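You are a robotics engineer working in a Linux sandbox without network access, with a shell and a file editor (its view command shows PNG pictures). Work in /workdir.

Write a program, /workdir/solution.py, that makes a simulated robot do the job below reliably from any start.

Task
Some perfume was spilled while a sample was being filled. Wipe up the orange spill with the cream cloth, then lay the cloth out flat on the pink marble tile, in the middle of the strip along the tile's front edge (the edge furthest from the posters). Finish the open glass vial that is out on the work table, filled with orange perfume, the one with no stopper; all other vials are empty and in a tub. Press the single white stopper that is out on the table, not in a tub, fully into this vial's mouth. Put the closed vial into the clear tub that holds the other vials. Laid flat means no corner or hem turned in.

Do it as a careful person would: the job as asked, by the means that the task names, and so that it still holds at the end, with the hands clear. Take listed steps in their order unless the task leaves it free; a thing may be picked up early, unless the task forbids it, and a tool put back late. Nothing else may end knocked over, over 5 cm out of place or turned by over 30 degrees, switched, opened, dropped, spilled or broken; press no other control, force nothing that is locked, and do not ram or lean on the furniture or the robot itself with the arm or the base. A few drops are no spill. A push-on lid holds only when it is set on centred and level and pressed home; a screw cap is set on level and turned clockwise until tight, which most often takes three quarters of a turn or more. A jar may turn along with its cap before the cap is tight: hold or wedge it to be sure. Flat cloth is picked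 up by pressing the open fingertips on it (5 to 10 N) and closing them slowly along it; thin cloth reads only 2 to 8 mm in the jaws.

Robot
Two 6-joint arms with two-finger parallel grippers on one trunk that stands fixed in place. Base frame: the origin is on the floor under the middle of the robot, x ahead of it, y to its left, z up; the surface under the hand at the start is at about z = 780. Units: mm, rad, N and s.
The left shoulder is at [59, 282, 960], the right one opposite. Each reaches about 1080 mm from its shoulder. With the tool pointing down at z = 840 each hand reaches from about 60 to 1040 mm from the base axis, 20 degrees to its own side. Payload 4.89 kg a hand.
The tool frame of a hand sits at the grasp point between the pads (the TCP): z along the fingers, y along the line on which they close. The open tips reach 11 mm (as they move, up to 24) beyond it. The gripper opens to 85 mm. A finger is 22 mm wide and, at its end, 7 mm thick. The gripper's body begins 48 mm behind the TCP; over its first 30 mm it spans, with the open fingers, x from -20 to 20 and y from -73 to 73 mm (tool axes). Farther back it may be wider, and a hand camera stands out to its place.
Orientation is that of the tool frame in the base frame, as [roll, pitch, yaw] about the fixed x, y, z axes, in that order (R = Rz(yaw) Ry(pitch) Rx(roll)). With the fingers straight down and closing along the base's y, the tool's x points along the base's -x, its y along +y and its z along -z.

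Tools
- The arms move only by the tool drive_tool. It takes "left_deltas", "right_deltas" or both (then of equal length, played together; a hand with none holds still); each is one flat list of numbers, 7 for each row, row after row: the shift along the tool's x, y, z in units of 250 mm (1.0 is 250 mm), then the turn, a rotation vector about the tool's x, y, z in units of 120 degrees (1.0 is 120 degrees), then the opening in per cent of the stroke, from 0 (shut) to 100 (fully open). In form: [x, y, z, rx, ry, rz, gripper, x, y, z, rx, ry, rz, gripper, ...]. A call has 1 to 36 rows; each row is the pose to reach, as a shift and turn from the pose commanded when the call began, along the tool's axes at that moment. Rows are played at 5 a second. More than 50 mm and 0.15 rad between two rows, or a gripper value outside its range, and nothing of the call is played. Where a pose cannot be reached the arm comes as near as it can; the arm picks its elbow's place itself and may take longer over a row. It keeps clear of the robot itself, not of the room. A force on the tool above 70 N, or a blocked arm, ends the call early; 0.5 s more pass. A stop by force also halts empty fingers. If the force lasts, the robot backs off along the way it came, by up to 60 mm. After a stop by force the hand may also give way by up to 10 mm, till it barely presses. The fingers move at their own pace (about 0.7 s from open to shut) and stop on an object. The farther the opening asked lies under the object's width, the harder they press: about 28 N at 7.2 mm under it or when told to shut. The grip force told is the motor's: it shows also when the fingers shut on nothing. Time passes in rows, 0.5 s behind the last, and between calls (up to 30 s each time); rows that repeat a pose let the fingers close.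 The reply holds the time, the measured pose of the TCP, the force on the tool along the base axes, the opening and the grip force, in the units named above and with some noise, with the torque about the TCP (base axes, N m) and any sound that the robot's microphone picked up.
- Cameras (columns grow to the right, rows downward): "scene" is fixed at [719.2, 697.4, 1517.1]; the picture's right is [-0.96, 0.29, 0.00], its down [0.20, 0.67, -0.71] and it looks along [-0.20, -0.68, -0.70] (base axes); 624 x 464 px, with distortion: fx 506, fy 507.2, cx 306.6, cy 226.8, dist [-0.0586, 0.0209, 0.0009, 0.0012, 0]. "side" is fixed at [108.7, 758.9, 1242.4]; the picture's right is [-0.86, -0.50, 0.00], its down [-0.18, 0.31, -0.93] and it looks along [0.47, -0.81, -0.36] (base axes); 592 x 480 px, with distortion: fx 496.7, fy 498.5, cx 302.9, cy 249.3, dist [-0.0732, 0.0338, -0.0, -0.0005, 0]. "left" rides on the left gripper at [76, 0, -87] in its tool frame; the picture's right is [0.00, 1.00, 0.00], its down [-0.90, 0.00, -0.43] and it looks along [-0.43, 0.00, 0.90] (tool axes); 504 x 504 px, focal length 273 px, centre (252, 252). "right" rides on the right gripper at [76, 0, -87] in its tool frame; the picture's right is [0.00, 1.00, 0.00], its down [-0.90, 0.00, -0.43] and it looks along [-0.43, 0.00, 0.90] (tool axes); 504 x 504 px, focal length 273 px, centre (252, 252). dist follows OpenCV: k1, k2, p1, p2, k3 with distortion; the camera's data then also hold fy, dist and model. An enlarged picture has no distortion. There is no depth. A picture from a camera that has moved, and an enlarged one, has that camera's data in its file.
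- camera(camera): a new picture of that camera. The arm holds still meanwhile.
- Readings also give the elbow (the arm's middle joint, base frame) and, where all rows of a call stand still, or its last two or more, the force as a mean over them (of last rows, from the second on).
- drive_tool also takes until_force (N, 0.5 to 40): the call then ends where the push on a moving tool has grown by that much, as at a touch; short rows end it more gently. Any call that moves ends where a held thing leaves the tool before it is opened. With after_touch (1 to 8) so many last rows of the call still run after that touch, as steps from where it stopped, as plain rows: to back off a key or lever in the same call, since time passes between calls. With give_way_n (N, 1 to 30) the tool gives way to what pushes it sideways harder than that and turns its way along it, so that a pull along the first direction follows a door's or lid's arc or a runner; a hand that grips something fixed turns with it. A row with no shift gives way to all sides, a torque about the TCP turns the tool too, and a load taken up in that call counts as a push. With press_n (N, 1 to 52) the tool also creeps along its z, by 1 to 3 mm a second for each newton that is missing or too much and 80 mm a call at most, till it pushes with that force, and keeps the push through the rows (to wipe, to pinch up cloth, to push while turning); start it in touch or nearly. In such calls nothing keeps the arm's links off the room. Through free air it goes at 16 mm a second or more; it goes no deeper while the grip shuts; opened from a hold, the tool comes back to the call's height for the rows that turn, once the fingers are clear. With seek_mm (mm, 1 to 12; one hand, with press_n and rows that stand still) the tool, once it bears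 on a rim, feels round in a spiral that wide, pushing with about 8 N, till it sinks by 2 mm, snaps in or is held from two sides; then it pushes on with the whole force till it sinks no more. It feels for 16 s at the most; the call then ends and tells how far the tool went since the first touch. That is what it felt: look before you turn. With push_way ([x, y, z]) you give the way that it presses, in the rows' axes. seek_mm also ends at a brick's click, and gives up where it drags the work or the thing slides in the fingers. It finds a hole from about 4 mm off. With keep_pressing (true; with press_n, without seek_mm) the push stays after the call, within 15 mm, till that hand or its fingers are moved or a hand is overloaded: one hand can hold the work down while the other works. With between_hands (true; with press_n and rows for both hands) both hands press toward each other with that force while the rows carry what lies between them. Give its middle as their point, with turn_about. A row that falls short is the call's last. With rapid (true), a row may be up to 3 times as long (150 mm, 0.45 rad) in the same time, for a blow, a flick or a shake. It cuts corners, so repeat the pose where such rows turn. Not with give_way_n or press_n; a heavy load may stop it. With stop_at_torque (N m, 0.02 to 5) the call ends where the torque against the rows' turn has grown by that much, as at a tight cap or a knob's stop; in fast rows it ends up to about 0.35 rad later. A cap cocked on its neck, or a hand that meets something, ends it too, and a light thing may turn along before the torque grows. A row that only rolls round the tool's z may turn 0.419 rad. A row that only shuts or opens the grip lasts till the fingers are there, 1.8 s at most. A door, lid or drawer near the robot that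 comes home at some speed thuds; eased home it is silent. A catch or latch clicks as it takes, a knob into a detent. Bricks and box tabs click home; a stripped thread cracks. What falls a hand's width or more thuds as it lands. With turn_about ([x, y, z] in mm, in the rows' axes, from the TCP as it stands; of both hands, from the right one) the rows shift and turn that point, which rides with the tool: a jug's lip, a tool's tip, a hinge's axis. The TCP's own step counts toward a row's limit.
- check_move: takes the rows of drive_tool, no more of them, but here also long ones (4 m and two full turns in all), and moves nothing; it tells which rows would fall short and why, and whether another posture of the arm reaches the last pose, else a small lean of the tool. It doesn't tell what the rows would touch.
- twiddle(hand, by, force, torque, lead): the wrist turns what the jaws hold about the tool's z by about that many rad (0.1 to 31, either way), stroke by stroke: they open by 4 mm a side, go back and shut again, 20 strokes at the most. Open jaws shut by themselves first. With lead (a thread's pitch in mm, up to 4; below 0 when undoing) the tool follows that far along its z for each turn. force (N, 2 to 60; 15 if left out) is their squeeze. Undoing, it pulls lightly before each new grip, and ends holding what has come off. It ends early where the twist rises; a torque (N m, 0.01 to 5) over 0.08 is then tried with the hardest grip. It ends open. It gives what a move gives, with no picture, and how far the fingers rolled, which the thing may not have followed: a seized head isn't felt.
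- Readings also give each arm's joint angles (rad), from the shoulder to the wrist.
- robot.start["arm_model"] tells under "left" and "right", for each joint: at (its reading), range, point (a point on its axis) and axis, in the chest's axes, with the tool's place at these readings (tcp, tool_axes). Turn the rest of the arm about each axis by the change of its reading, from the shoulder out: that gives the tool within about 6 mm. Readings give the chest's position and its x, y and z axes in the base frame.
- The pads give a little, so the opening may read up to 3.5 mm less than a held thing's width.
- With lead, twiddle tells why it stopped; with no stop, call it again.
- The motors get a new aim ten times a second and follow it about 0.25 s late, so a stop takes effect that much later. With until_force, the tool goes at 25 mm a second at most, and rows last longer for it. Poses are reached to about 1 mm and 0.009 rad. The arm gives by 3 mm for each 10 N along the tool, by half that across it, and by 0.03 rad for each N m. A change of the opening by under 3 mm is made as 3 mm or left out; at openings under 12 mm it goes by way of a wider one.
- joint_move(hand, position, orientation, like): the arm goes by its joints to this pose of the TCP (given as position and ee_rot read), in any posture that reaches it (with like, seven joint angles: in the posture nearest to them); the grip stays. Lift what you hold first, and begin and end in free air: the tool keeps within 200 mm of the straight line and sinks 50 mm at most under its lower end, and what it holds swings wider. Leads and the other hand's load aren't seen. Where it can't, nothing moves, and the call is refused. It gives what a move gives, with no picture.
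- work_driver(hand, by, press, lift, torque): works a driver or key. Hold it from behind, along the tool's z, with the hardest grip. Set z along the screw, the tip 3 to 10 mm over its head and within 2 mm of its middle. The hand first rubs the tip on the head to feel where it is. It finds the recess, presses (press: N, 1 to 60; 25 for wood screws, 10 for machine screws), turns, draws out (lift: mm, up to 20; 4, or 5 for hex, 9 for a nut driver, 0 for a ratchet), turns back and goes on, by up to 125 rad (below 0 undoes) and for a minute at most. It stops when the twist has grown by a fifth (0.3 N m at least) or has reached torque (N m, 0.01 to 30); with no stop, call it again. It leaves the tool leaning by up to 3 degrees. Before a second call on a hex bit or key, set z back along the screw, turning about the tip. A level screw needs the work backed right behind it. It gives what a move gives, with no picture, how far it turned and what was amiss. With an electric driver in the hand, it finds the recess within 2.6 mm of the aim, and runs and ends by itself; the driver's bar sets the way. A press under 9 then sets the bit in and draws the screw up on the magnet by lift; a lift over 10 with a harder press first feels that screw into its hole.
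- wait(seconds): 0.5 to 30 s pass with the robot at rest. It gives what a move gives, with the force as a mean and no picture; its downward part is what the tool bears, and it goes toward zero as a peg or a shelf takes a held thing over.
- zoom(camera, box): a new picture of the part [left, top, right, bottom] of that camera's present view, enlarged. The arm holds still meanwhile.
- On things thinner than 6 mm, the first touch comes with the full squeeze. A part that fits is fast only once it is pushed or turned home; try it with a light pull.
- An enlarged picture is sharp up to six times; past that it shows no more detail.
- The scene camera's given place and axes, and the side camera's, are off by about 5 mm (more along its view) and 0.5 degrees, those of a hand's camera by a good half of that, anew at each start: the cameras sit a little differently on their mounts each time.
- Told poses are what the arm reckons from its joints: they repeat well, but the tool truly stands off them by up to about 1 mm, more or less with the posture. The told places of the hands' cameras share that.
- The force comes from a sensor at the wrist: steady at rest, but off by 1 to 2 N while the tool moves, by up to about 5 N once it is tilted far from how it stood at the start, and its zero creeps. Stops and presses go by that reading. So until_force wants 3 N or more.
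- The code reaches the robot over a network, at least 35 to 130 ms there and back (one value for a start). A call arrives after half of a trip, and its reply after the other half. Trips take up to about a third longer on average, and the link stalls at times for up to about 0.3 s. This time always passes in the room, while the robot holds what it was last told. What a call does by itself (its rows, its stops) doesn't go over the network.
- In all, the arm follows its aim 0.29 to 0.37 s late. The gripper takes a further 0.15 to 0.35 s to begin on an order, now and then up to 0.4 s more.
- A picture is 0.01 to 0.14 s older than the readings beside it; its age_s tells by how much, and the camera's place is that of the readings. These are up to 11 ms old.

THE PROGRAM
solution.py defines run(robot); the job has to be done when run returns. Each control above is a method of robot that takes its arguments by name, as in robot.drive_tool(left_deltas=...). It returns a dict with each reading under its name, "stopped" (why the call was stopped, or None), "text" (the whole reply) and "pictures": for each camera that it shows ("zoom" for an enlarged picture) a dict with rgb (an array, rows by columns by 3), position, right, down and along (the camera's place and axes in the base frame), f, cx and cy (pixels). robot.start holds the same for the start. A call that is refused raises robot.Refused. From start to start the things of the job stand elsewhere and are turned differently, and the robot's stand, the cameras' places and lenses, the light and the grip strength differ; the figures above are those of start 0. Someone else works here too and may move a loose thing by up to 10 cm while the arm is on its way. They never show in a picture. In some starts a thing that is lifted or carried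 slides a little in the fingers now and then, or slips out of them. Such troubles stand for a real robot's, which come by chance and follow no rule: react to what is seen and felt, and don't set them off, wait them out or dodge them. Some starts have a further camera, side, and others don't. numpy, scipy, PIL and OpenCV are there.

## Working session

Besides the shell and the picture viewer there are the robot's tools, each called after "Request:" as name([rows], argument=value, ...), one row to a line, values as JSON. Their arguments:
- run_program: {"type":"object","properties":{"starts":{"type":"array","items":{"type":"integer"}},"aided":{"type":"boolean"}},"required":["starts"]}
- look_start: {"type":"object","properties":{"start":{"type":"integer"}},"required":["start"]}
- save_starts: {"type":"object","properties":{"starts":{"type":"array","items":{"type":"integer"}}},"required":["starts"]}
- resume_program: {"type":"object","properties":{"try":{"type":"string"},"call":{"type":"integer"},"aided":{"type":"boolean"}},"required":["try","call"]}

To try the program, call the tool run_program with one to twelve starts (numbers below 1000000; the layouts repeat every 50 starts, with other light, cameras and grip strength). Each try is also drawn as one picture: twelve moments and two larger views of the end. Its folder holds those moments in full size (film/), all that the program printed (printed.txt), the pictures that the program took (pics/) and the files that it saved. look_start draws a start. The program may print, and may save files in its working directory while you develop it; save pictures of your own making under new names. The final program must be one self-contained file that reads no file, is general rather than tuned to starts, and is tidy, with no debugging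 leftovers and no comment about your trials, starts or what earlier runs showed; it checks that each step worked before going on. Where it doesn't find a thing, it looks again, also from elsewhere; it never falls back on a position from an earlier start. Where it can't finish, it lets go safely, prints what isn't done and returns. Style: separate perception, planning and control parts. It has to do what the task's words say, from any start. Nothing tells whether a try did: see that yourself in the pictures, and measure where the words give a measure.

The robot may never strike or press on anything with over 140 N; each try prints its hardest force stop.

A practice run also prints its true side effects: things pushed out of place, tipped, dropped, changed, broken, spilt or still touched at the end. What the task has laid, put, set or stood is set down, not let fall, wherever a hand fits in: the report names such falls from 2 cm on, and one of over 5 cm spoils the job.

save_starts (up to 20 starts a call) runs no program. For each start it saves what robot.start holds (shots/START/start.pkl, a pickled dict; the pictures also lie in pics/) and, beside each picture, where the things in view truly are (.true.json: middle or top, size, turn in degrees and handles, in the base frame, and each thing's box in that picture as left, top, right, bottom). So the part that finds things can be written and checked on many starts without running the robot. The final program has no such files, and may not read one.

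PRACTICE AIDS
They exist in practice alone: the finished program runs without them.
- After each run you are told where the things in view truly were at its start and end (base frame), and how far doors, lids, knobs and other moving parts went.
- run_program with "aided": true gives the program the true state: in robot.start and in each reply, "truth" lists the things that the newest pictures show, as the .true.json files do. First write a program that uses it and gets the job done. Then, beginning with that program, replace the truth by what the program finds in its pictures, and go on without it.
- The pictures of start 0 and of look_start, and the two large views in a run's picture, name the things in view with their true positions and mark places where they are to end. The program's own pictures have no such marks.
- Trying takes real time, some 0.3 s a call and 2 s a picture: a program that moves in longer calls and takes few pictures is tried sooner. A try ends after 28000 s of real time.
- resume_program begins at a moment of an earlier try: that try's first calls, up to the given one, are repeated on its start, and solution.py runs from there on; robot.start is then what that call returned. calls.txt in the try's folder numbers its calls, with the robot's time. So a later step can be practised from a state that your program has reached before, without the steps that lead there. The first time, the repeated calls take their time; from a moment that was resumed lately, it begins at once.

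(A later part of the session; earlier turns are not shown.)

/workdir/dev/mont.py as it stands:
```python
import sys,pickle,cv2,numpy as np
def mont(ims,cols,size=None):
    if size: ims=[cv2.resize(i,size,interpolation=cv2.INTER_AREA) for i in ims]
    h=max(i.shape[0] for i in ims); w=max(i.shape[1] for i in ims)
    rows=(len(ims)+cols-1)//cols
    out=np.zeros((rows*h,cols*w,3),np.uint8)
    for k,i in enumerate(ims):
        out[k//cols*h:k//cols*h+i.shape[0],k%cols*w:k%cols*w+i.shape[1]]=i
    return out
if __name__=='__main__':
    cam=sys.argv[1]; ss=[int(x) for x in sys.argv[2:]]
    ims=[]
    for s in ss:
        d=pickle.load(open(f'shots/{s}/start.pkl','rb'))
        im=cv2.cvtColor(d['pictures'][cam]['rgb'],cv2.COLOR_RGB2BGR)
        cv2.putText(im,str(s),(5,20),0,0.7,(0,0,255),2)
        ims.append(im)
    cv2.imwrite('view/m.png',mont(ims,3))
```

```bash
cd /workdir; sed -n 40,86p runs/014_start2/log.txt | cut -c1-190; echo; sed -n 45,86p runs/014_start9/log.txt | cut -c1-190
```

```text
 139.2     settle 0.23
 141.0     * stopped in row 5 (right hand): touch  right [ 584.3 -107.7  805. ] [-0.7 -1.2  1.7] w 28.50
 143.9     grasp stopper 10.60 14.10 T([ 584.4 -108.   805.5])
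 143.9 < grip_stopper S([-6.91  0.16 19.17],[ 0.65 -0.01  0.76])
 143.9 < take_stopper S([-6.91  0.16 19.17],[ 0.65 -0.01  0.76])
 153.5 > measure_over_vial
 153.5     refine_vial (V26) -> ([736.81 242.76] 0.49)
 153.5     refine_vial (V27) -> ([736.07 243.72] 0.50)
 153.5     trace_wand (V26) -> (S([734.88 243.88 865.48],[ 0.02 -0.04 -1.  ]) 0.61)
 153.5     trace_wand (V27) -> (S([734.57 243.76 866.35],[-0.01 -0.01 -1.  ]) 0.65)
 153.5     merge_stoppers () -> S([734.56 243.76 865.78],[ 0.01 -0.05 -1.  ])
 153.5 < measure_over_vial S([-7.06  0.17 18.46],[ 0.66 -0.05  0.75])
 155.1 > measure_over_vial
 155.1     refine_vial (V28) -> ([737.08 242.95] 0.49)
 155.1     refine_vial (V29) -> ([736.07 243.1 ] 0.51)
 155.1     trace_wand (V28) -> (S([736.83 242.72 865.12],[-0.    0.01 -1.  ]) 0.58)
 155.1     trace_wand (V29) -> (S([736.6  242.71 865.29],[ 0.    0.01 -1.  ]) 0.61)
 155.1     merge_stoppers () -> S([736.63 242.64 865.18],[ 0.    0.01 -1.  ])
 155.1 < measure_over_vial S([-6.81  0.08 18.41],[ 0.65 -0.04  0.76])
 164.5     settle 0.71
 166.1     * stopped in row 5 (right hand): touch  right [720.6 235.5 836.2] [ 1.3 -1.2  1.8] w 10.60
 174.4 > press_stopper
 184.1     refine_vial (V30) -> ([735.84 243.85] 0.32)
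 184.1 > survey
 202.4     spot_tubs (V31) -> ((P(858.9,226.6,148.0) 0.85) (P(660.9,22.6,96.0) 0.24))
 202.4     spot_tubs (V32) -> ((P(858.9,226.6,148.0) 0.40) (P(648.9,154.6,0.0) 0.28))
 202.4     spot_tubs (V33) -> ((P(296.9,266.6,88.0) 0.28) (P(620.9,154.6,0.0) 0.27))
 202.4     spot_tubs (V34) -> ((P(640.9,12.6,176.0) 0.22) (P(298.9,-285.4,84.0) 0.18))
 202.4     spot_tubs (V35) -> ((P(850.9,-223.4,104.0) 0.45) (P(688.9,-29.4,92.0) 0.26))
 202.4     spot_tubs (V36) -> ((P(848.9,-225.4,104.0) 0.68) (P(684.9,6.6,4.0) 0.24))
 219.1     refine_vial (V37) -> ([735.67 243.45] 0.33)
 219.1 > survey
 236.9     spot_tubs (V38) -> ((P(858.9,226.6,148.0) 0.63) (P(648.9,28.6,88.0) 0.29))
 236.9     spot_tubs (V39) -> ((P(854.9,224.6,148.0) 0.31) (P(662.9,230.6,92.0) 0.27))
 236.9     spot_tubs (V40) -> ((P(610.9,204.6,0.0) 0.28) (P(368.9,226.6,92.0) 0.26))
 236.9     spot_tubs (V41) -> ((P(608.9,-77.4,0.0) 0.24) (P(608.9,26.6,0.0) 0.20))
 236.9     spot_tubs (V42) -> ((P(634.9,140.6,0.0) 0.24) (P(636.9,-159.4,0.0) 0.22))
 236.9     spot_tubs (V43) -> ((P(848.9,-225.4,104.0) 0.34) (P(646.9,-17.4,84.0) 0.27))
 253.6     refine_vial (V44) -> ([736.92 243.59] 0.32)
 253.6 > survey
 256.1 !! survey the left hand was held up (out of reach)
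 257.8 > close_vial
 257.8 > press_stopper
 260.6     refine_vial (V45) -> ([735.7  243.57] 0.33)
 260.6 > survey
 263.1 !! survey the left hand was held up (out of reach)
 264.9 > close_vial

 131.3 > measure_over_vial
 131.3     refine_vial (V26) -> ([ 732.42 -137.44] 0.50)
 131.3     refine_vial (V27) -> ([ 732.8  -136.14] 0.52)
 131.3     trace_wand (V26) -> (S([ 732.61 -136.8   866.96],[-0.   -0.05 -1.  ]) 0.67)
 131.3     trace_wand (V27) -> (S([ 733.07 -136.8   867.69],[-0.01  0.   -1.  ]) 0.59)
 131.3     merge_stoppers () -> S([ 733.06 -136.82  866.88],[-0.02 -0.05 -1.  ])
 131.3 < measure_over_vial S([-8.15  0.21 18.48],[ 0.66 -0.06  0.75])
 132.8 > measure_over_vial
 132.8     refine_vial (V28) -> ([ 732.6  -137.54] 0.49)
 132.8     refine_vial (V29) -> ([ 732.71 -136.11] 0.52)
 132.8     trace_wand (V28) -> (S([ 732.54 -137.29  865.67],[ 0.   -0.02 -1.  ]) 0.64)
 132.8     trace_wand (V29) -> (S([ 732.38 -137.49  865.39],[ 0.   -0.01 -1.  ]) 0.60)
 132.8     merge_stoppers () -> S([ 732.39 -137.28  865.66],[ 0.   -0.02 -1.  ])
 132.8 < measure_over_vial S([-8.    0.41 18.43],[ 0.66 -0.07  0.75])
 135.7     settle 0.05
 146.4 > press_stopper
 148.7     refine_vial (V30) -> ([ 733.14 -137.46] 0.35)
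 148.7 > survey
 173.2     spot_tubs (V31) -> ((P(295.9,250.3,92.0) 0.28) (P(647.9,176.3,92.0) 0.28))
 173.2     spot_tubs (V32) -> ((P(945.9,138.3,4.0) 0.72) (P(665.9,-57.7,4.0) 0.29))
 173.2     spot_tubs (V33) -> ((P(947.9,138.3,8.0) 0.64) (P(687.9,-55.7,0.0) 0.23))
 173.2     spot_tubs (V34) -> ((P(635.9,-29.7,0.0) 0.25) (P(749.9,-53.7,0.0) 0.21))
 173.2     spot_tubs (V35) -> ((P(847.9,-273.7,104.0) 0.35) (P(647.9,68.3,0.0) 0.24))
 173.2     spot_tubs (V36) -> ((P(847.9,-273.7,104.0) 0.63) (P(945.9,134.3,0.0) 0.34))
 184.8     refine_vial (V37) -> ([ 733.09 -137.43] 0.35)
 184.8 > survey
 208.5     spot_tubs (V38) -> ((P(469.9,186.3,92.0) 0.28) (P(633.9,192.3,92.0) 0.25))
 208.5     spot_tubs (V39) -> ((P(633.9,148.3,4.0) 0.25) (P(659.9,-9.7,92.0) 0.23))
 208.5     spot_tubs (V40) -> ((P(945.9,138.3,4.0) 0.31) (P(671.9,-37.7,176.0) 0.24))
 208.5     spot_tubs (V41) -> ((P(607.9,-85.7,0.0) 0.27) (P(363.9,250.3,88.0) 0.22))
 208.5     spot_tubs (V42) -> ((P(629.9,-89.7,0.0) 0.24) (P(631.9,118.3,0.0) 0.24))
 208.5     spot_tubs (V43) -> ((P(647.9,-59.7,88.0) 0.27) (P(849.9,-273.7,104.0) 0.26))
 219.4     refine_vial (V44) -> ([ 733.16 -137.43] 0.33)
 228.5     refine_vial (V45) -> ([879.59 -25.97] 0.03)
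 228.5 > survey
 230.5 !! survey the left hand was held up (out of reach)
 232.2 > close_vial
 232.2 > press_stopper
 241.1     refine_vial (V46) -> ([ 733.18 -137.71] 0.34)
 241.1 > survey
 253.4 !! survey the left hand was held up (out of reach)
 255.1 > close_vial
```

```bash
cd /workdir; cat src/b1_view.py src/b2_fit.py src/b4_held.py
```

```text
# ======================================================================================
# Perception
# ======================================================================================

class View:
    """A picture from a hand's camera, with the frame of that camera and the opening of its gripper."""

    def __init__(self, picture, camera, opening, balance):
        self.rgb = picture["rgb"].astype(np.float32) * np.float32(balance)
        self.focal = picture["f"]
        self.centre = np.array([picture["cx"], picture["cy"]]) - 0.5
        self.camera, self.opening = camera, opening

    def project(self, points):
        local = self.camera.to_local(points)
        return local[..., :2] / np.maximum(local[..., 2:], 1.0) * self.focal + self.centre

    def on_plane(self, pixels, height=0.0):
        """Where the rays through these pixels meet the level `height` above the table."""
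        flat = (np.asarray(pixels, float) - self.centre) / self.focal
        rays = np.concatenate([flat, np.ones_like(flat[..., :1])], axis=-1) @ self.camera.axes.T
        return self.camera.origin + rays * (TABLE_Z + height - self.camera.origin[2]) / rays[..., 2:]

    def scale_at(self, point):
        """Pixels per mm at this point."""
        return self.focal / self.camera.to_local(point)[2]

    def shows(self, points):
        """Which of these points lie in the picture and are not hidden by the camera's own gripper."""
        pixels = self.project(points)
        right, down = np.moveaxis((pixels - self.centre) / self.focal, -1, 0)
        tip = ([PAD_HALF_WIDTH, self.opening / 2, tip_reach(self.opening)] - CAMERA_PLACE) @ CAMERA_AXES
        hidden = (down > 0.62) | ((down > tip[1] / tip[2] - 0.03) & (np.abs(right) > 0.9 * tip[0] / tip[2] - 0.05))
        return np.all((pixels >= 2) & (pixels < np.array(self.rgb.shape[1::-1]) - 2), axis=-1) & ~hidden


def sample(image, pixels):
    """The image's values, interpolated at an array of (column, row) pairs."""
    spots = np.clip(pixels, 0, np.array(image.shape[1::-1]) - 1.001)
    column, row = spots[..., 0].astype(int), spots[..., 1].astype(int)
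    right, down = (np.reshape(spots[..., k] % 1, column.shape + (1,) * (image.ndim - 2)) for k in (0, 1))
    return ((image[row, column] * (1 - right) + image[row, column + 1] * right) * (1 - down)
            + (image[row + 1, column] * (1 - right) + image[row + 1, column + 1] * right) * down)


def whiteness(rgb):
    return rgb.min(axis=-1)


def grey_balance(view):
    """Gains for red, green and blue that make the commonest colour in a picture's upper half grey."""
    pixels = view.rgb[:len(view.rgb) // 2].reshape(-1, 3) + 1
    return np.clip(np.median(pixels[:, 1:2] / pixels, axis=0), 0.88, 1.12)


def pad_outline(side):
    """The edge of an open pad's inner face near its tip, in the tool frame."""
    radius, tip = PAD_CORNER_RADIUS, tip_reach(STROKE)
    inset = PAD_HALF_WIDTH - radius
    arc = np.linspace(0, np.pi / 2, 60)
    near = np.c_[inset + radius * np.cos(arc), tip - radius + radius * np.sin(arc)]
    end = np.c_[np.linspace(inset, -inset, 100), np.full(100, tip)][1:-1]
    far = near[::-1] * [-1, 1]
    back = np.c_[np.full(120, -PAD_HALF_WIDTH), np.linspace(tip - radius, tip - 20, 120)][1:]
    flat = np.vstack([near, end, far, back])
    return np.c_[flat[:, 0], np.full(len(flat), side * STROKE / 2), flat[:, 1]]


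def pad_edge(view, side):
    """Pixels on the inner edge of the dark pad that reaches into an enlarged picture."""
    grey = cv2.GaussianBlur(view.rgb.max(axis=2), (0, 0), 1.0)
    grey = grey if side < 0 else grey[:, ::-1]
    level = (np.percentile(grey, 8) + np.median(grey[:, -100:])) / 2
    labels, count = ndimage.label(grey < level)
    if not count:
        return np.zeros((0, 2))
    pad = labels == 1 + np.argmax(np.bincount(labels.ravel())[1:])
    top = np.flatnonzero(pad.any(axis=1))[0]
    rows = np.arange(top + 3, min(top + 330, len(pad)), 3)
    columns = np.array([np.flatnonzero(pad[row]).max(initial=0) + 0.5 for row in rows])
    return np.c_[columns if side < 0 else pad.shape[1] - 1 - columns, rows]


def fit_camera_mount(views):
    """The camera's frame on the tool, from enlarged pictures of both open pads; None if they don't fit."""
    edges = {side: pad_edge(view, side) for side, view in views.items()}
    if min(len(edge) for edge in edges.values()) < 60:
        return None

    def mount(change):
        return Pose(CAMERA_PLACE + change[:3], CAMERA_AXES @ Rotation.from_rotvec(change[3:] / 1000).as_matrix())

    def misfit(change):
        gaps = []
        for side, view in views.items():
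            view.camera = mount(change)
            outline = view.project(pad_outline(side))
            nearest = cKDTree(outline).query(edges[side])[1]
            along = np.gradient(outline, axis=0)[nearest]
            offset = edges[side] - outline[nearest]
            gaps.append((offset[:, 0] * along[:, 1] - offset[:, 1] * along[:, 0]) / np.hypot(*along.T))
        return np.concatenate(gaps + [change[:3] / 3, change[3:] / 2])

    fit = least_squares(misfit, np.zeros(6), loss="soft_l1")
    return mount(fit.x) if np.percentile(np.abs(fit.fun), 80) < 1.5 else None


STROKE_POINTS = 8


def side_strokes(view, top, axis, span, radii, pieces):
    """Both silhouette lines of a round part, cut into strokes: (points, outward directions)."""
    across = unit(np.cross(axis, top + span[0] * axis - view.camera.origin))
    share = np.linspace(0, 1, pieces * STROKE_POINTS)[:, None]
    middle = top + (span[0] + share * (span[1] - span[0])) * axis
    radius = radii[0] + share * (radii[1] - radii[0])
    return (np.vstack([middle + radius * across, middle - radius * across]),
            np.repeat([across, -across], len(share), axis=0))


def end_strokes(view, centre, outward, radius, pieces, spread=0.9):
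    """The arc that a round end shows as its silhouette, cut into strokes."""
    toward = view.camera.origin - centre
    across = unit(np.cross(outward, toward))
    depth = unit(np.cross(across, outward))
    depth *= -np.sign(depth @ toward) * np.sign(outward @ toward)
    arc = np.linspace(-spread, spread, pieces * STROKE_POINTS)[:, None]
    radial = np.sin(arc) * across + np.cos(arc) * depth
    return centre + radius * radial, radial + 0.3 * outward


def ring_strokes(centre, radius, pieces):
    """A level circle, cut into strokes."""
    arc = np.linspace(0, 2 * np.pi, pieces * STROKE_POINTS, endpoint=False)
    radial = np.c_[np.cos(arc), np.sin(arc), 0 * arc]
    return centre + radius * radial, radial


class Edges:
    """Tells how well strokes lie on the edges of a picture; `blur` is in mm at the point `near`."""

    def __init__(self, view, near, blur, channels=None, scale=25.0):
        self.view, self.scale = view, scale
        sigma = max(blur * view.scale_at(near), 0.6)
        smooth = np.atleast_3d(cv2.GaussianBlur(view.rgb if channels is None else channels, (0, 0), sigma))
        self.slopes = np.dstack(np.gradient(smooth, axis=(1, 0))) * np.float32(2.5 * sigma)

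    def steps(self, *strokes):
        """For each stroke and channel, by how much the inside exceeds the outside."""
        points, outward = (np.vstack(part) for part in zip(*strokes))
        pixels = self.view.project(points)
        normals = self.view.project(points + 0.1 * outward) - pixels
        normals /= np.linalg.norm(normals, axis=1, keepdims=True) + 1e-9
        slopes = sample(self.slopes, pixels).reshape(len(pixels), 2, -1)
        across = -np.einsum("nkc,nk->nc", slopes, normals)
        return across.reshape(-1, STROKE_POINTS, across.shape[1]).mean(axis=1)

    def support(self, *strokes):
        """From 0 (no edge under the strokes) to 1 (a strong one under all of them)."""
        step = np.linalg.norm(self.steps(*strokes), axis=1)
        return float(np.mean(step / (step + self.scale)))

    def signed_support(self, *strokes):
        """Like support, but only an inside that exceeds the outside counts."""
        step = self.steps(*strokes).mean(axis=1)
        return float(np.mean(step / (np.abs(step) + self.scale)))


def climb(score, start, steps):
    """The parameters near `start` at which the score is highest."""
    simplex = np.vstack([start, start + np.diag(steps)])
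    options = {"initial_simplex": simplex, "xatol": 0.01, "fatol": 1e-4, "maxfev": 120 * len(start)}
    return minimize(lambda values: -score(values), start, method="Nelder-Mead", options=options).x


def wand_strokes(view, stopper, start=PLUG_END + 0.5):
    return [side_strokes(view, stopper.top, stopper.axis, (start, STOPPER_LENGTH - 0.5), (WAND_RADIUS,) * 2, 4),
            end_strokes(view, stopper.point(STOPPER_LENGTH), stopper.axis, WAND_RADIUS, 1)]


def plug_strokes(view, stopper):
    return [side_strokes(view, stopper.top, stopper.axis, (HEAD_LENGTH + 1, PLUG_END - 1), PLUG_RADII, 2)]


def head_strokes(view, stopper):
    return [side_strokes(view, stopper.top, stopper.axis, (0.4, HEAD_LENGTH - 0.4), (HEAD_RADIUS,) * 2, 1),
            end_strokes(view, stopper.top, -stopper.axis, HEAD_RADIUS, 3)]


def refine_lying_stopper(view, guess):
    """The lying stopper fitted to a close picture, and the support for the least clear of its parts."""
    values = np.array([*guess.top[:2], bearing(guess.axis)])
    for blur in (0.45, 0.18):
        edges = Edges(view, guess.top, blur)

        def score(trial):
            stopper = Stopper.lying(trial[:2], trial[2])
            return edges.support(*head_strokes(view, stopper), *plug_strokes(view, stopper),
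                                 *wand_strokes(view, stopper))

        values = climb(score, values, np.array([1.0, 1.0, 3.0]) * blur)
    stopper = Stopper.lying(values[:2], values[2])
    return stopper, min(edges.support(*part(view, stopper)) for part in (head_strokes, plug_strokes, wand_strokes))


def orangeness(rgb):
    """High for the perfume, about zero for grey, white and pink."""
    red, green, blue = np.moveaxis(rgb, -1, 0)
    return 255 * np.minimum(green - blue, 1.5 * (red - green)) / (red + 30)


def perfume_strokes(view, place):
    foot = at_height(place, 0.0)
    low, high = PERFUME_LEVELS
    return [side_strokes(view, foot, UP, (low + 1, high - 3), (PERFUME_RADIUS,) * 2, 3),
            end_strokes(view, foot + low * UP, -UP, PERFUME_RADIUS, 3)]


def refine_vial(view, guess, closed=False):
    """The place of the standing vial fitted to a close picture, and the support that the picture gives it."""
    place = np.array(guess[:2], float)
    orange = orangeness(view.rgb)
    for blur in (1.6, 0.6, 0.2):
        perfume = Edges(view, at_height(place, 10), blur, orange)
        glass = Edges(view, at_height(place, VIAL_HEIGHT), blur)

        def score(trial):
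            if closed:
                top = [ring_strokes(at_height(trial, CLOSED_HEIGHT), HEAD_RADIUS, 10)]
            else:
                top = [ring_strokes(at_height(trial, VIAL_HEIGHT), radius, 8) for radius in RIM_RADII]
            return 0.75 * perfume.signed_support(*perfume_strokes(view, trial)) + 0.25 * glass.support(*top)

        place = climb(score, place, [1.5 * blur] * 2)
    return place, score(place)


def is_capped(view, place):
    """Whether a white head covers the mouth of the vial at this place, as seen from above."""
    middle = np.vstack([ring_strokes(at_height(place, CLOSED_HEIGHT), radius, 3)[0] for radius in (1.0, 2.0, 3.0)])
    border = np.vstack([ring_strokes(at_height(place, height), 5.1, 3)[0] for height in (VIAL_HEIGHT, CLOSED_HEIGHT)])
    inner, outer = (sample(whiteness(view.rgb), view.project(points)) for points in (middle, border))
    return np.percentile(inner, 25) / np.percentile(outer, 75)


def trace_wand(view, guess, swing=30.0, slide=5.0):
    """The held stopper as this view alone shows it, level with the guess in depth, and its support."""
    step = 0.125
    across = unit(np.cross(guess.axis, guess.top - view.camera.origin))
    along, aside = np.arange(0, 48, step), np.arange(-slide - 4, slide + 4, step)
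    smooth = cv2.GaussianBlur(view.rgb, (0, 0), max(0.6, step * view.scale_at(guess.top)))
    edge = int(WAND_RADIUS / step)

    def strip(angle, lengths):
        axis = guess.axis * np.cos(np.radians(angle)) + across * np.sin(np.radians(angle))
        points = guess.top + lengths[:, None, None] * axis + aside[:, None] * across
        return axis, sample(smooth, view.project(points))

    def best_line(angle):
        profiles = strip(angle, np.linspace(15, 31, 32))[1].reshape(4, 8, len(aside), 3).mean(axis=1)
        steps = np.linalg.norm(profiles[:, 4:] - profiles[:, :-4], axis=2)
        strength = np.pad(steps / (steps + 15.0), ((0, 0), (2, 2)))
        both = np.sqrt(np.roll(strength, edge, axis=1) * np.roll(strength, -edge, axis=1)).mean(axis=0)
        both[np.abs(aside) > slide] = 0
        return both.max(), angle, int(np.argmax(both))

    angle = max(best_line(angle) for angle in np.arange(-swing, swing + 1, 1.0))[1]
    _, angle, column = max(best_line(angle + change) for change in np.arange(-0.8, 0.9, 0.2))
    axis, band = strip(angle, along)
    core = band[:, column - edge:column + edge + 1]
    flanks = (band[:, column - edge - 5] + band[:, column + edge + 5])[:, None] / 2
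    relief = (core - flanks).reshape(len(along), -1)
    drop = np.linalg.norm(ndimage.gaussian_filter1d(core.reshape(len(along), -1), 2, axis=0, order=1), axis=1)
    presence = np.linalg.norm(ndimage.gaussian_filter1d(relief, 3, axis=0), axis=1)
    ending = drop * np.clip(1 - np.roll(presence, -10) / (np.roll(presence, 10) + 1), 0, 1)
    ending[np.abs(along - STOPPER_LENGTH) > 7] = 0
    tip = guess.top + along[np.argmax(ending)] * axis + aside[column] * across
    edges = Edges(view, tip, 0.15, scale=15.0)

    def placed(values):
        turned = unit(axis + values[0] / 20 * across)
        return Stopper(tip + values[1] * across + (values[2] - STOPPER_LENGTH) * turned, turned)

    def score(values):
        return edges.support(*wand_strokes(view, placed(values), start=14.0))

    values = climb(score, np.zeros(3), [0.15, 0.15, 0.15])
    return placed(values), score(values)


def merge_stoppers(views, traces):
    """The stopper in space, from what two views from different sides show of it."""
    planes = [unit(np.cross(trace.axis, trace.top - view.camera.origin)) for view, trace in zip(views, traces)]
    axis = unit(np.cross(*planes))
    axis *= np.sign(axis @ traces[0].axis)
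    rows, sides = [], []
    for view, trace, plane, weight in zip(views, traces, planes, (0.02, 0.01)):
        tip = trace.point(STOPPER_LENGTH)
        lengthwise = unit(np.cross(plane, tip - view.camera.origin)) * weight
        rows += [plane, lengthwise]
        sides += [plane @ tip, lengthwise @ tip]
    tip = np.linalg.lstsq(np.array(rows), np.array(sides), rcond=None)[0]
    return Stopper(tip - STOPPER_LENGTH * axis, axis)


def cross_bearings(views, places):
    """The place on the table where the views' lines of sight to their own estimates cross."""
    normals = [np.cross(unit(np.r_[place - view.camera.origin[:2], 0]), UP)[:2] for view, place in zip(views, places)]
    return np.linalg.solve(normals, [normal @ place for normal, place in zip(normals, places)])
```

```bash
cd /workdir; cat src/b3_plan.py src/b5_scene.py; cat dev/off.py
```

```text
class Plan:
    """Views redrawn as one map of the level `height` above the table; x runs down the rows, y along them."""

    def __init__(self, views, low, high, step, height=0.0):
        self.low, self.step, self.height = np.array(low[:2], float), step, height
        shape = np.ceil((np.array(high[:2]) - self.low) / step).astype(int)
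        self.points = self.to_world(np.moveaxis(np.indices(shape)[::-1], 0, -1))
        self.rgb, nearness = None, np.zeros(shape)
        for view in views:
            shrink = view.scale_at(view.on_plane(np.array(view.rgb.shape[1::-1]) / 2, height)) * step
            source = cv2.GaussianBlur(view.rgb, (0, 0), 0.35 * shrink) if shrink > 1.5 else view.rgb
            rgb = cv2.remap(source, view.project(self.points).astype(np.float32), None, cv2.INTER_LINEAR,
                            borderMode=cv2.BORDER_REPLICATE)
            near = view.shows(self.points) / np.linalg.norm(self.points - view.camera.origin, axis=-1)
            self.rgb = rgb if self.rgb is None else np.where((near > nearness)[..., None], rgb, self.rgb)
            nearness = np.maximum(nearness, near)
        self.seen = nearness > 0

    @staticmethod
    def around(view, place, reach, step, height=0.0):
        return Plan([view], np.array(place[:2]) - reach, np.array(place[:2]) + reach, step, height)

    @staticmethod
    def of(views, area, step, height=0.0, margin=30.0):
        """A map of an area and the margin round it."""
        outline = area.outline()
        return Plan(views, outline.min(axis=0) - margin, outline.max(axis=0) + margin, step, height)

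    def to_world(self, pixels):
        flat = np.asarray(pixels, float)[..., ::-1] * self.step + self.low
        return np.concatenate([flat, np.full_like(flat[..., :1], TABLE_Z + self.height)], axis=-1)

    def to_pixels(self, points):
        return ((np.asarray(points, float)[..., :2] - self.low) / self.step)[..., ::-1]

    def smooth(self, image, blur):
        return cv2.GaussianBlur(np.float32(image), (0, 0), blur / self.step)

    def seen_within(self, margin):
        """Where everything within `margin` is seen."""
        return cv2.distanceTransform(np.pad(self.seen, 1).astype(np.uint8), cv2.DIST_L2, 3)[1:-1, 1:-1] \
            > margin / self.step

    def peaks(self, score, spacing, count):
        """The highest points of a score map, at least `spacing` apart, as (row, column) pairs."""
        score, found = np.float32(score), []
        while len(found) < count and score.max() > 0:
            row, column = np.unravel_index(np.argmax(score), score.shape)
            found.append((row, column))
            score = cv2.circle(score.copy(), (int(column), int(row)), int(spacing / self.step), 0, -1)
        return found


def best_turn(responses):
    """From (yaw, score map) pairs: the best score at each pixel and the yaw that gives it."""
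    best = yaws = None
    for yaw, score in responses:
        yaws = np.full(score.shape, float(yaw)) if best is None else np.where(score > best, yaw, yaws)
        best = score if best is None else np.maximum(best, score)
    return best, yaws


def stopper_stencils(yaw, step):
    """A lying stopper from above, centred on its middle: weights for its head, its wand and their borders."""
    span = np.arange(-int(23 / step), int(23 / step) + 1) * step
    x, y = np.meshgrid(span, span, indexing="ij")
    way = heading(yaw)
    along, across = x * way[0] + y * way[1] + STOPPER_LENGTH / 2, np.abs(y * way[0] - x * way[1])
    gaps = [np.max([across - np.interp(along, [first, last], radii), first - along, along - last], axis=0)
            for first, last, *radii in STOPPER_PARTS]
    head, wand = np.minimum(*gaps[:2]), gaps[2]
    border = (np.minimum(head, wand) > 0.8) & (np.minimum(head, wand) < 4.0)
    parts = [np.clip(0.5 - head / step, 0, 1), np.clip(0.5 - wand / step, 0, 1),
             border & (head < wand), border & (head >= wand)]
    return [np.float32(part / part.sum()) for part in parts]


def spot_lying_stoppers(plan, allowed, count):
    """Likely lying stoppers on the allowed part of a map, the likeliest first, each with its score."""
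    white = whiteness(plan.rgb)

    def score(yaw):
        stencils = stopper_stencils(yaw, plan.step)
        head, wand, by_head, by_wand = (cv2.filter2D(white, -1, part) for part in stencils)
        border = (stencils[2] + stencils[3]) / 2
        unrest = np.sqrt(np.maximum(cv2.filter2D(white ** 2, -1, border) - ((by_head + by_wand) / 2) ** 2, 0))
        head, wand = np.maximum(head - by_head, 0), np.maximum(wand - by_wand, 0.01)
        return np.sqrt(head * wand) * np.minimum(1.3 * head / wand, 1) ** 2 / (unrest + 4)

    best, yaws = best_turn((yaw, score(yaw)) for yaw in range(0, 360, 8))
    return [(Stopper.lying(plan.points[peak] - heading(yaws[peak]) * STOPPER_LENGTH / 2, yaws[peak]), best[peak])
            for peak in plan.peaks(best * (allowed & plan.seen_within(12)), 20, count)]


def pinkness(rgb):
    red, green, blue = np.moveaxis(rgb, -1, 0)
    return 255 * (red - green - np.maximum(1.2 * (green - blue) - 0.3 * (red - green), 0)) / (red + 30)


def find_strip(plan):
    """The strip along the pink tile's edge that faces the robot; None if the map doesn't show all of it."""
    pink = (plan.smooth(pinkness(plan.rgb), 1.5) > 14) & plan.seen
    labels, count = ndimage.label(ndimage.binary_opening(pink, iterations=2))
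    if not count:
        return None
    tile = labels == 1 + np.argmax(np.bincount(labels.ravel())[1:])
    columns = np.flatnonzero(tile.any(axis=0))
    front = plan.to_world(np.c_[columns, np.argmax(tile[:, columns], axis=0) - 0.5])
    line = least_squares(lambda v: v[0] + v[1] * front[:, 1] - front[:, 0], [np.median(front[:, 0]), 0.0],
                         loss="cauchy").x
    band = Patch(np.array([line[0], 0.0]), -np.degrees(np.arctan(line[1])), (0, 0))
    depth, along = band.to_local(plan.points[tile]).T
    slices = [along[np.abs(depth - level) < plan.step] for level in range(10, 100, 6)]
    if min(len(part) for part in slices) < 100:
        return None
    ends = np.percentile([part.min() for part in slices], 30), np.percentile([part.max() for part in slices], 70)
    beyond = band.to_world([[-8, ends[0] - 8], [-8, ends[1] + 8]])
    if sample(np.float32(plan.seen), plan.to_pixels(beyond)).min() < 1:
        return None
    centre = band.to_world([STRIP_MARGIN + STRIP_DEPTH / 2, np.mean(ends)])
    return Patch(centre[:2], band.yaw, (STRIP_DEPTH / 2, (ends[1] - ends[0]) / 2))


def find_puddles(plan, allowed, level=20.0, least_area=20.0):
    """The orange puddles on the allowed part of a map, the largest first, each as the points it covers."""
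    orange = plan.smooth(orangeness(plan.rgb), 1.2)
    around = ndimage.median_filter(orange[::8, ::8], size=int(12 / plan.step) * 2 + 1)
    around = cv2.resize(around, orange.shape[::-1], interpolation=cv2.INTER_LINEAR)
    wet = (orange - np.clip(around, 0, 15) > level) & plan.seen & allowed
    labels, count = ndimage.label(ndimage.binary_closing(wet, iterations=int(3 / plan.step)))
    puddles = [plan.points[labels == label] for label in range(1, count + 1)]
    return sorted((part for part in puddles if len(part) * plan.step ** 2 >= least_area), key=len, reverse=True)


def spot_vials(view, area, count):
    """Likely places of small orange things in an area, the likeliest first, each with its contrast."""
    plan = Plan.of([view], area, 1.2, height=9.0)
    orange = orangeness(plan.smooth(plan.rgb, 1.5))
    ring = cv2.circle(np.zeros((31, 31), np.uint8), (15, 15), 14, 1, 2)
    contrast = plan.smooth(orange, 2.0) - np.maximum(cv2.dilate(plan.smooth(orange, 3.0), ring), 0)
    contrast *= plan.seen_within(5) & (area.gap(plan.points) < 0)
    return [(plan.points[peak][:2], float(contrast[peak])) for peak in plan.peaks(contrast, 25, count)]


def line_stencil(points, step):
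    """Weights that average a map over these points, given in mm from the stencil's middle."""
    size = int(np.abs(points[:, :2]).max() / step) + 2
    stencil = np.zeros((2 * size + 1,) * 2, np.float32)
    np.add.at(stencil, tuple(np.round(points[:, :2] / step).astype(int).T + size), 1 / len(points))
    return stencil


def bright_lines(image, blur):
    """From -1 to 1: how much a pixel lies on a thin bright line; `blur` is in pixels."""
    return np.tanh((cv2.GaussianBlur(image, (0, 0), blur) - cv2.GaussianBlur(image, (0, 0), 3 * blur)) / 6)


def spot_tubs(view, area, count):
    """Likely tubs in an area, the likeliest first, each with the support for its rim."""
    plan = Plan.of([view], area, 2.0, TUB_HEIGHT, margin=100.0)
    lines = np.where(plan.seen, bright_lines(whiteness(plan.rgb), 1.0), np.float32(0.15))

    def support(yaw):
        quarters = [cv2.filter2D(lines, -1, line_stencil(part, plan.step))
                    for part in np.split(tub_at((0, 0), yaw, 1).outline(400), 4)]
        return (np.mean(quarters, axis=0) + np.min(quarters, axis=0)) / 2

    best, yaws = best_turn((yaw, support(yaw)) for yaw in range(0, 180, 4))
    best *= area.gap(plan.points) < 0
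    return [(tub_at(plan.points[peak], yaws[peak]), float(best[peak])) for peak in plan.peaks(best, 100, count)]


def refine_tub(view, guess):
    """The tub fitted to a close picture, and the support that the picture gives it."""
    white, scale = whiteness(view.rgb), view.scale_at(at_height(guess.centre, TUB_HEIGHT))
    rims = np.vstack([tub_at((0, 0), 0, rim).outline(80, TUB_RIMS[rim][3]) - TABLE_Z * UP for rim in range(3)])

    def score(trial):
        points = tub_at(trial[:2], trial[2]).frame.to_world(rims)
        seen = view.shows(points)
        return float(np.sum(sample(lines, view.project(points)) * seen) / max(seen.sum(), len(rims) / 2))

    lines = bright_lines(white, 2.0 * scale)
    values = climb(score, np.array([*guess.centre, guess.yaw]), [3.0, 3.0, 3.0])
    lines = bright_lines(white, max(0.5 * scale, 0.7))
    grid = values + np.moveaxis(np.mgrid[-5:5:9j, -5:5:9j, -3:3:7j], 0, -1).reshape(-1, 3)
    values = max((climb(score, start, [0.5, 0.5, 0.5]) for start in sorted(grid, key=score)[-3:]), key=score)
    return tub_at(values[:2], values[2]), score(values)


def head_marks(view, tub):
    """A map of a tub at the level of its vials' heads, and how much each place looks like a round white head."""
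    plan = Plan.around(view, tub.centre, 95, 0.5, TUB_FLOOR_HEIGHT + CLOSED_HEIGHT - 1)
    x, y = (np.indices((41, 41)) - 20) * plan.step
    radius, angle = np.hypot(x, y), np.degrees(np.arctan2(y, x))
    white = whiteness(plan.rgb)

    def mean_over(middle, inner, outer):
        part = (np.abs(wrap(angle - middle)) < 30) & (radius > inner) & (radius < outer)
        return cv2.filter2D(white, -1, np.float32(part / part.sum()))

    steps = np.sort([mean_over(middle, 3.8, 5.4) - mean_over(middle, 6.6, 8.4) for middle in range(0, 360, 45)], axis=0)
    return plan, steps[1:6].mean(axis=0) * (plan.seen & (tub.gap(plan.points) < -12))


def spot_heads(view, tub):
    """Where this view shows round white heads in a tub, in the tub's frame."""
    plan, marks = head_marks(view, tub)
    peaks = plan.peaks(marks, 10, 30)
    level = max(0.35 * np.median([marks[peak] for peak in peaks[:9]] or [0]), 8.0)
    return np.reshape([tub.to_local(plan.points[peak]) for peak in peaks if marks[peak] > level], (-1, 2))


def find_heads(views, tub):
    """Where vials stand in a tub, in its frame: the heads that at least two views agree on."""
    heads, sightings = [], np.vstack([spot_heads(view, tub) for view in views])
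    while len(sightings):
        same = np.linalg.norm(sightings - sightings[0], axis=1) < 3.5
        if same.sum() >= 2:
            heads.append(sightings[same].mean(axis=0))
        sightings = sightings[~same]
    return np.reshape(heads, (-1, 2))


def find_litter(views, tub):
    """Points of a tub's floor, in its frame, at which every view shows something white."""
    floor = np.moveaxis(np.mgrid[-50:50:0.5, -76:76:0.5], 0, -1)
    points = tub.to_world(floor, TUB_FLOOR_HEIGHT + 2.5)
    disc = cv2.getStructuringElement(cv2.MORPH_ELLIPSE, (33, 33))
    relief = []
    for view in views:
        white = cv2.GaussianBlur(np.float32(sample(whiteness(view.rgb), view.project(points))), (0, 0), 1.0)
        relief.append(cv2.dilate(cv2.morphologyEx(white, cv2.MORPH_TOPHAT, disc), np.ones((4, 4))))
    return floor[::2, ::2][np.min(relief, axis=0)[::2, ::2] > 22]


def cloth_sides(cloth, count=24, inset=0.0):
    """For each side of the cloth: points along it, and its outward direction."""
    sides = []
    for index in range(4):
        outward, along = (cloth.frame.axes @ heading(90 * index + turn) for turn in (0, 90))
        reach, length = cloth.half[index % 2], cloth.half[1 - index % 2] - inset
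        middle = at_height(cloth.centre, 2.0) + reach * outward
        sides.append((middle + np.linspace(-length, length, count)[:, None] * along, outward))
    return sides


def spot_cloths(views, area, count):
    """Likely places of the flat cloth in an area, the likeliest first."""
    plan = Plan.of(views, area, 2.0, height=2.0)
    smooth = plan.smooth(plan.rgb, 2.5)
    slopes = np.gradient(np.dstack([smooth[..., 1], 2 * pinkness(smooth)]), axis=(0, 1))
    cream = np.float32((smooth[..., 1] > 1.025 * smooth[..., 2]) & (pinkness(smooth) < 10) & plan.seen)
    grid = np.moveaxis(np.mgrid[-0.9:0.9:40j, -0.9:0.9:40j], 0, -1).reshape(-1, 2)

    def support(yaw):
        cloth, sides = cloth_at((0, 0), yaw), []
        for points, outward in cloth_sides(cloth, 60):
            step = np.linalg.norm(outward[0] * slopes[0] + outward[1] * slopes[1], axis=-1) * plan.seen
            sides.append(cv2.filter2D(np.float32(step / (step + 4)), -1, line_stencil(points, plan.step)))
        filled = cv2.filter2D(cream, -1, line_stencil(cloth.to_world(grid * cloth.half), plan.step))
        return (np.min(sides, axis=0) + np.mean(sides, axis=0)) / 2 * (0.3 + 0.7 * filled)

    best, yaws = best_turn((yaw, support(yaw)) for yaw in range(0, 180, 4))
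    best *= area.gap(plan.points) < -40
    return [cloth_at(plan.points[peak], yaws[peak]) for peak in plan.peaks(best, 30, count)]


def strongest_path(strength, stiffness):
    """For each row, the column on the path down the rows that gathers most strength and bends little."""
    columns = np.arange(strength.shape[1])
    cost = stiffness * (columns[:, None] - columns) ** 2
    total, choices = strength[0], []
    for row in strength[1:]:
        choices.append(np.argmax(total - cost, axis=1))
        total = row + np.max(total - cost, axis=1)
    path = [np.argmax(total)]
    for choice in reversed(choices):
        path.append(choice[path[-1]])
    return np.array(path[::-1])


def trace_side(view, smooth, points, outward, span):
    """For each point along a side of the cloth: how far out its edge lies, and how strong that edge is."""
    offsets = np.arange(-span, span + 0.1, 0.5)
    band = points[:, None] + offsets[:, None] * outward
    step = sample(smooth, view.project(band - outward)) - sample(smooth, view.project(band + outward))
    size = np.linalg.norm(step, axis=-1) * np.where(step.sum(axis=-1) > 0, 1.0, 0.5)
    strength = size / (size + 40) * view.shows(band)
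    path = strongest_path(strength - 0.1 * (offsets / span) ** 2, 0.008)
    return offsets[path], strength[np.arange(len(path)), path]


def trace_cloth(view, guess):
    """The cloth fitted to a close picture, the support for its weakest side, and how far any part is turned in."""
    cloth = guess
    smooth = cv2.GaussianBlur(view.rgb, (0, 0), max(0.6, 0.5 * view.scale_at(at_height(guess.centre, 0))))
    for span in (20, 14, 14):
        levers, offsets, supports = [], [], []
        for points, outward in cloth_sides(cloth, 30, inset=3.0):
            points = points[view.shows(points + 5 * outward) & view.shows(points - 5 * outward)]
            if len(points) >= 6:
                offset, strength = trace_side(view, smooth, points, outward, span)
                turn = np.radians(np.cross(points - at_height(cloth.centre, 0), outward)[:, 2])
                levers.append(np.c_[np.tile(outward[:2], (len(points), 1)), turn])
                offsets.append(offset)
                supports.append(strength.mean())
        if len(supports) < 2:
            return guess, 0.0, 0.0
        levers, offsets = np.vstack(levers), np.concatenate(offsets)
        fit = least_squares(lambda change: np.r_[levers @ change - offsets, 0.1 * change], np.zeros(3),
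                            loss="soft_l1", f_scale=2.0)
        cloth = cloth_at(cloth.centre + fit.x[:2], cloth.yaw + fit.x[2])
    return cloth, float(min(supports)), float(fit.fun[:-3].max())


def head_score(view, tub):
    """How strongly a view shows standing vials' heads in a tub."""
    plan, marks = head_marks(view, tub)
    return sum(marks[peak] for peak in plan.peaks(marks, 10, 12))


def distinct(sightings, place_of, spacing):
    """From (thing, score) pairs: the things, the best first, without those that repeat a better one."""
    things = []
    for thing, _ in sorted(sightings, key=lambda sighting: -sighting[1]):
        if all(distance(place_of(thing), place_of(other)) > spacing for other in things):
            things.append(thing)
    return things


import glob,pickle,sys,time
sys.path.insert(0,'/workdir/dev')
for _f in sorted(glob.glob('/workdir/src/*.py')): exec(compile(open(_f).read() if _f.endswith('geometry.py') else open(_f).read(),_f,'exec'))
from mont import mont
np.set_printoptions(precision=2,suppress=True)
def load(f):
    d=pickle.load(open(f,'rb')); v=View.__new__(View); v.__dict__.update(d); v.rgb=v.rgb.astype(np.float32); v.camera=Pose(*d["camera"]); v.opening=d.get("opening",85.2); return v
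def bgr(a,k=1):
    a=np.clip(a,0,255).astype(np.uint8)
    a=cv2.cvtColor(a,cv2.COLOR_RGB2BGR if a.ndim==3 else cv2.COLOR_GRAY2BGR)
    return cv2.resize(a,None,fx=k,fy=k,interpolation=cv2.INTER_CUBIC) if k!=1 else a
def dots(im,px,col=(0,0,255),k=1,r=0):
    for u,v in np.reshape(px,(-1,2)): cv2.circle(im,(int(round((u+.5)*k-.5)),int(round((v+.5)*k-.5))),r,col,-1)
def draw(im,view,strokes,col=(0,0,255),k=1):
    for p,_ in strokes: dots(im,view.project(p),col,k)
def out(ims,cols,name='m'): cv2.imwrite(f'/workdir/view/{name}.jpg',mont(ims,cols),[1,93])
import json
def run11(s,names):
    T=json.load(open(f'/workdir/runs/011_start{s}/truth.json'))
    e=np.array([t for t in T if t['name'].startswith('pink')][0]['top'])
    bal={}
    for h,n in (('r','003_farr'),('l','004_farl')):
        pl=Plan.around(load(f'/workdir/runs/011_start{s}/{n}.pkl'),e+[-95,40,0],15,1.0); c=np.median(pl.rgb.reshape(-1,3),axis=0); bal[h]=c[1]/c
    vs=[]
    for n in names:
        v=load(glob.glob(f'/workdir/runs/011_start{s}/*_{n}.pkl')[0]); v.rgb=v.rgb*np.float32(bal['r' if n in('nearr','farr','stop') else 'l']); vs.append(v)
    return vs,T,e
S11=(1,2,3,5,8,9,11,14,21,25,32,37)
```

```bash
cd /workdir; cat dev/pk.py; python3 dev/pk.py 3 450 runs/014_start2/v028.pkl runs/014_start2/v029.pkl runs/014_start2/v030.pkl runs/014_start9/v028.pkl runs/014_start9/v029.pkl runs/014_start9/v030.pkl
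```

```text
exec(open('/workdir/dev/off.py').read())
import os
cols,size=int(sys.argv[1]),int(sys.argv[2]); ims=[]
for f in sys.argv[3:]:
    im=cv2.resize(bgr(load(f).rgb),(size,size),interpolation=cv2.INTER_AREA); cv2.putText(im,os.path.basename(f)[:-4],(5,16),0,0.5,(0,0,255),1); ims.append(im)
out(ims,cols)
```

View /workdir/view/m.jpg

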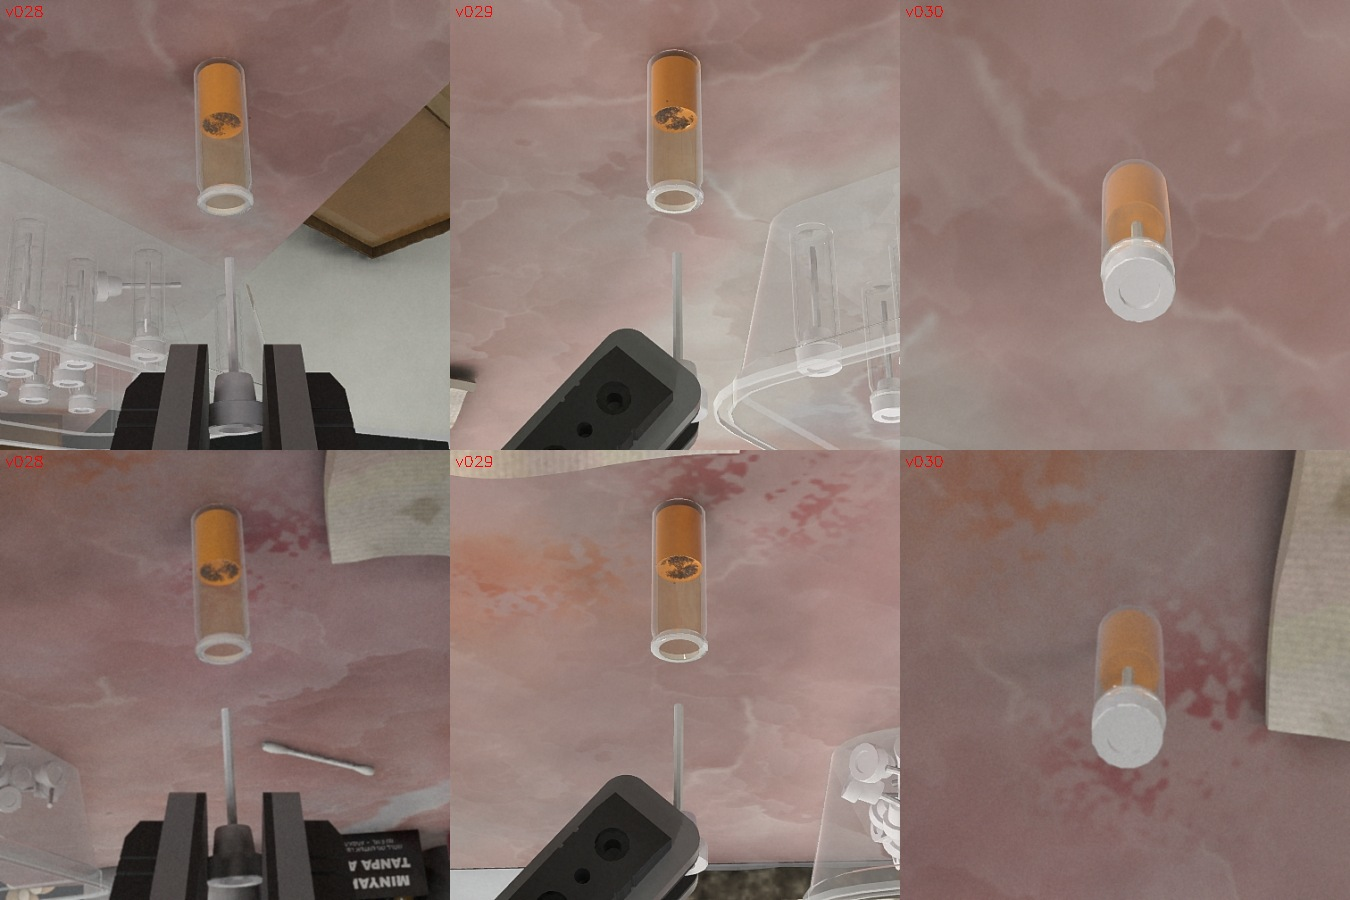

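```bash
cd /workdir; sed -n 1,200p runs/014_start2/calls.txt | cut -c1-150 | sed -n 88,125p
```

```text
88 136.0 s drive_tool
89 137.1 s drive_tool
90 138.2 s drive_tool
91 139.2 s drive_tool
92 141.0 s drive_tool
93 143.9 s drive_tool
94 145.2 s drive_tool
95 150.1 s drive_tool
96 153.5 s drive_tool
97 153.6 s zoom
98 153.7 s zoom
99 155.1 s drive_tool
100 155.1 s zoom
101 155.2 s zoom
102 157.9 s drive_tool
103 159.0 s drive_tool
104 160.1 s drive_tool
105 161.2 s drive_tool
106 162.3 s drive_tool
107 163.4 s drive_tool
108 164.5 s drive_tool
109 166.1 s drive_tool
110 168.3 s drive_tool
111 170.2 s drive_tool
112 171.1 s drive_tool
113 174.4 s drive_tool
114 175.5 s drive_tool
115 180.8 s drive_tool
116 180.8 s check_move
117 184.1 s drive_tool
118 184.2 s zoom
119 186.3 s drive_tool
120 186.4 s camera
121 188.7 s drive_tool
122 188.7 s camera
123 191.0 s drive_tool
124 191.1 s camera
125 192.0 s drive_tool
```

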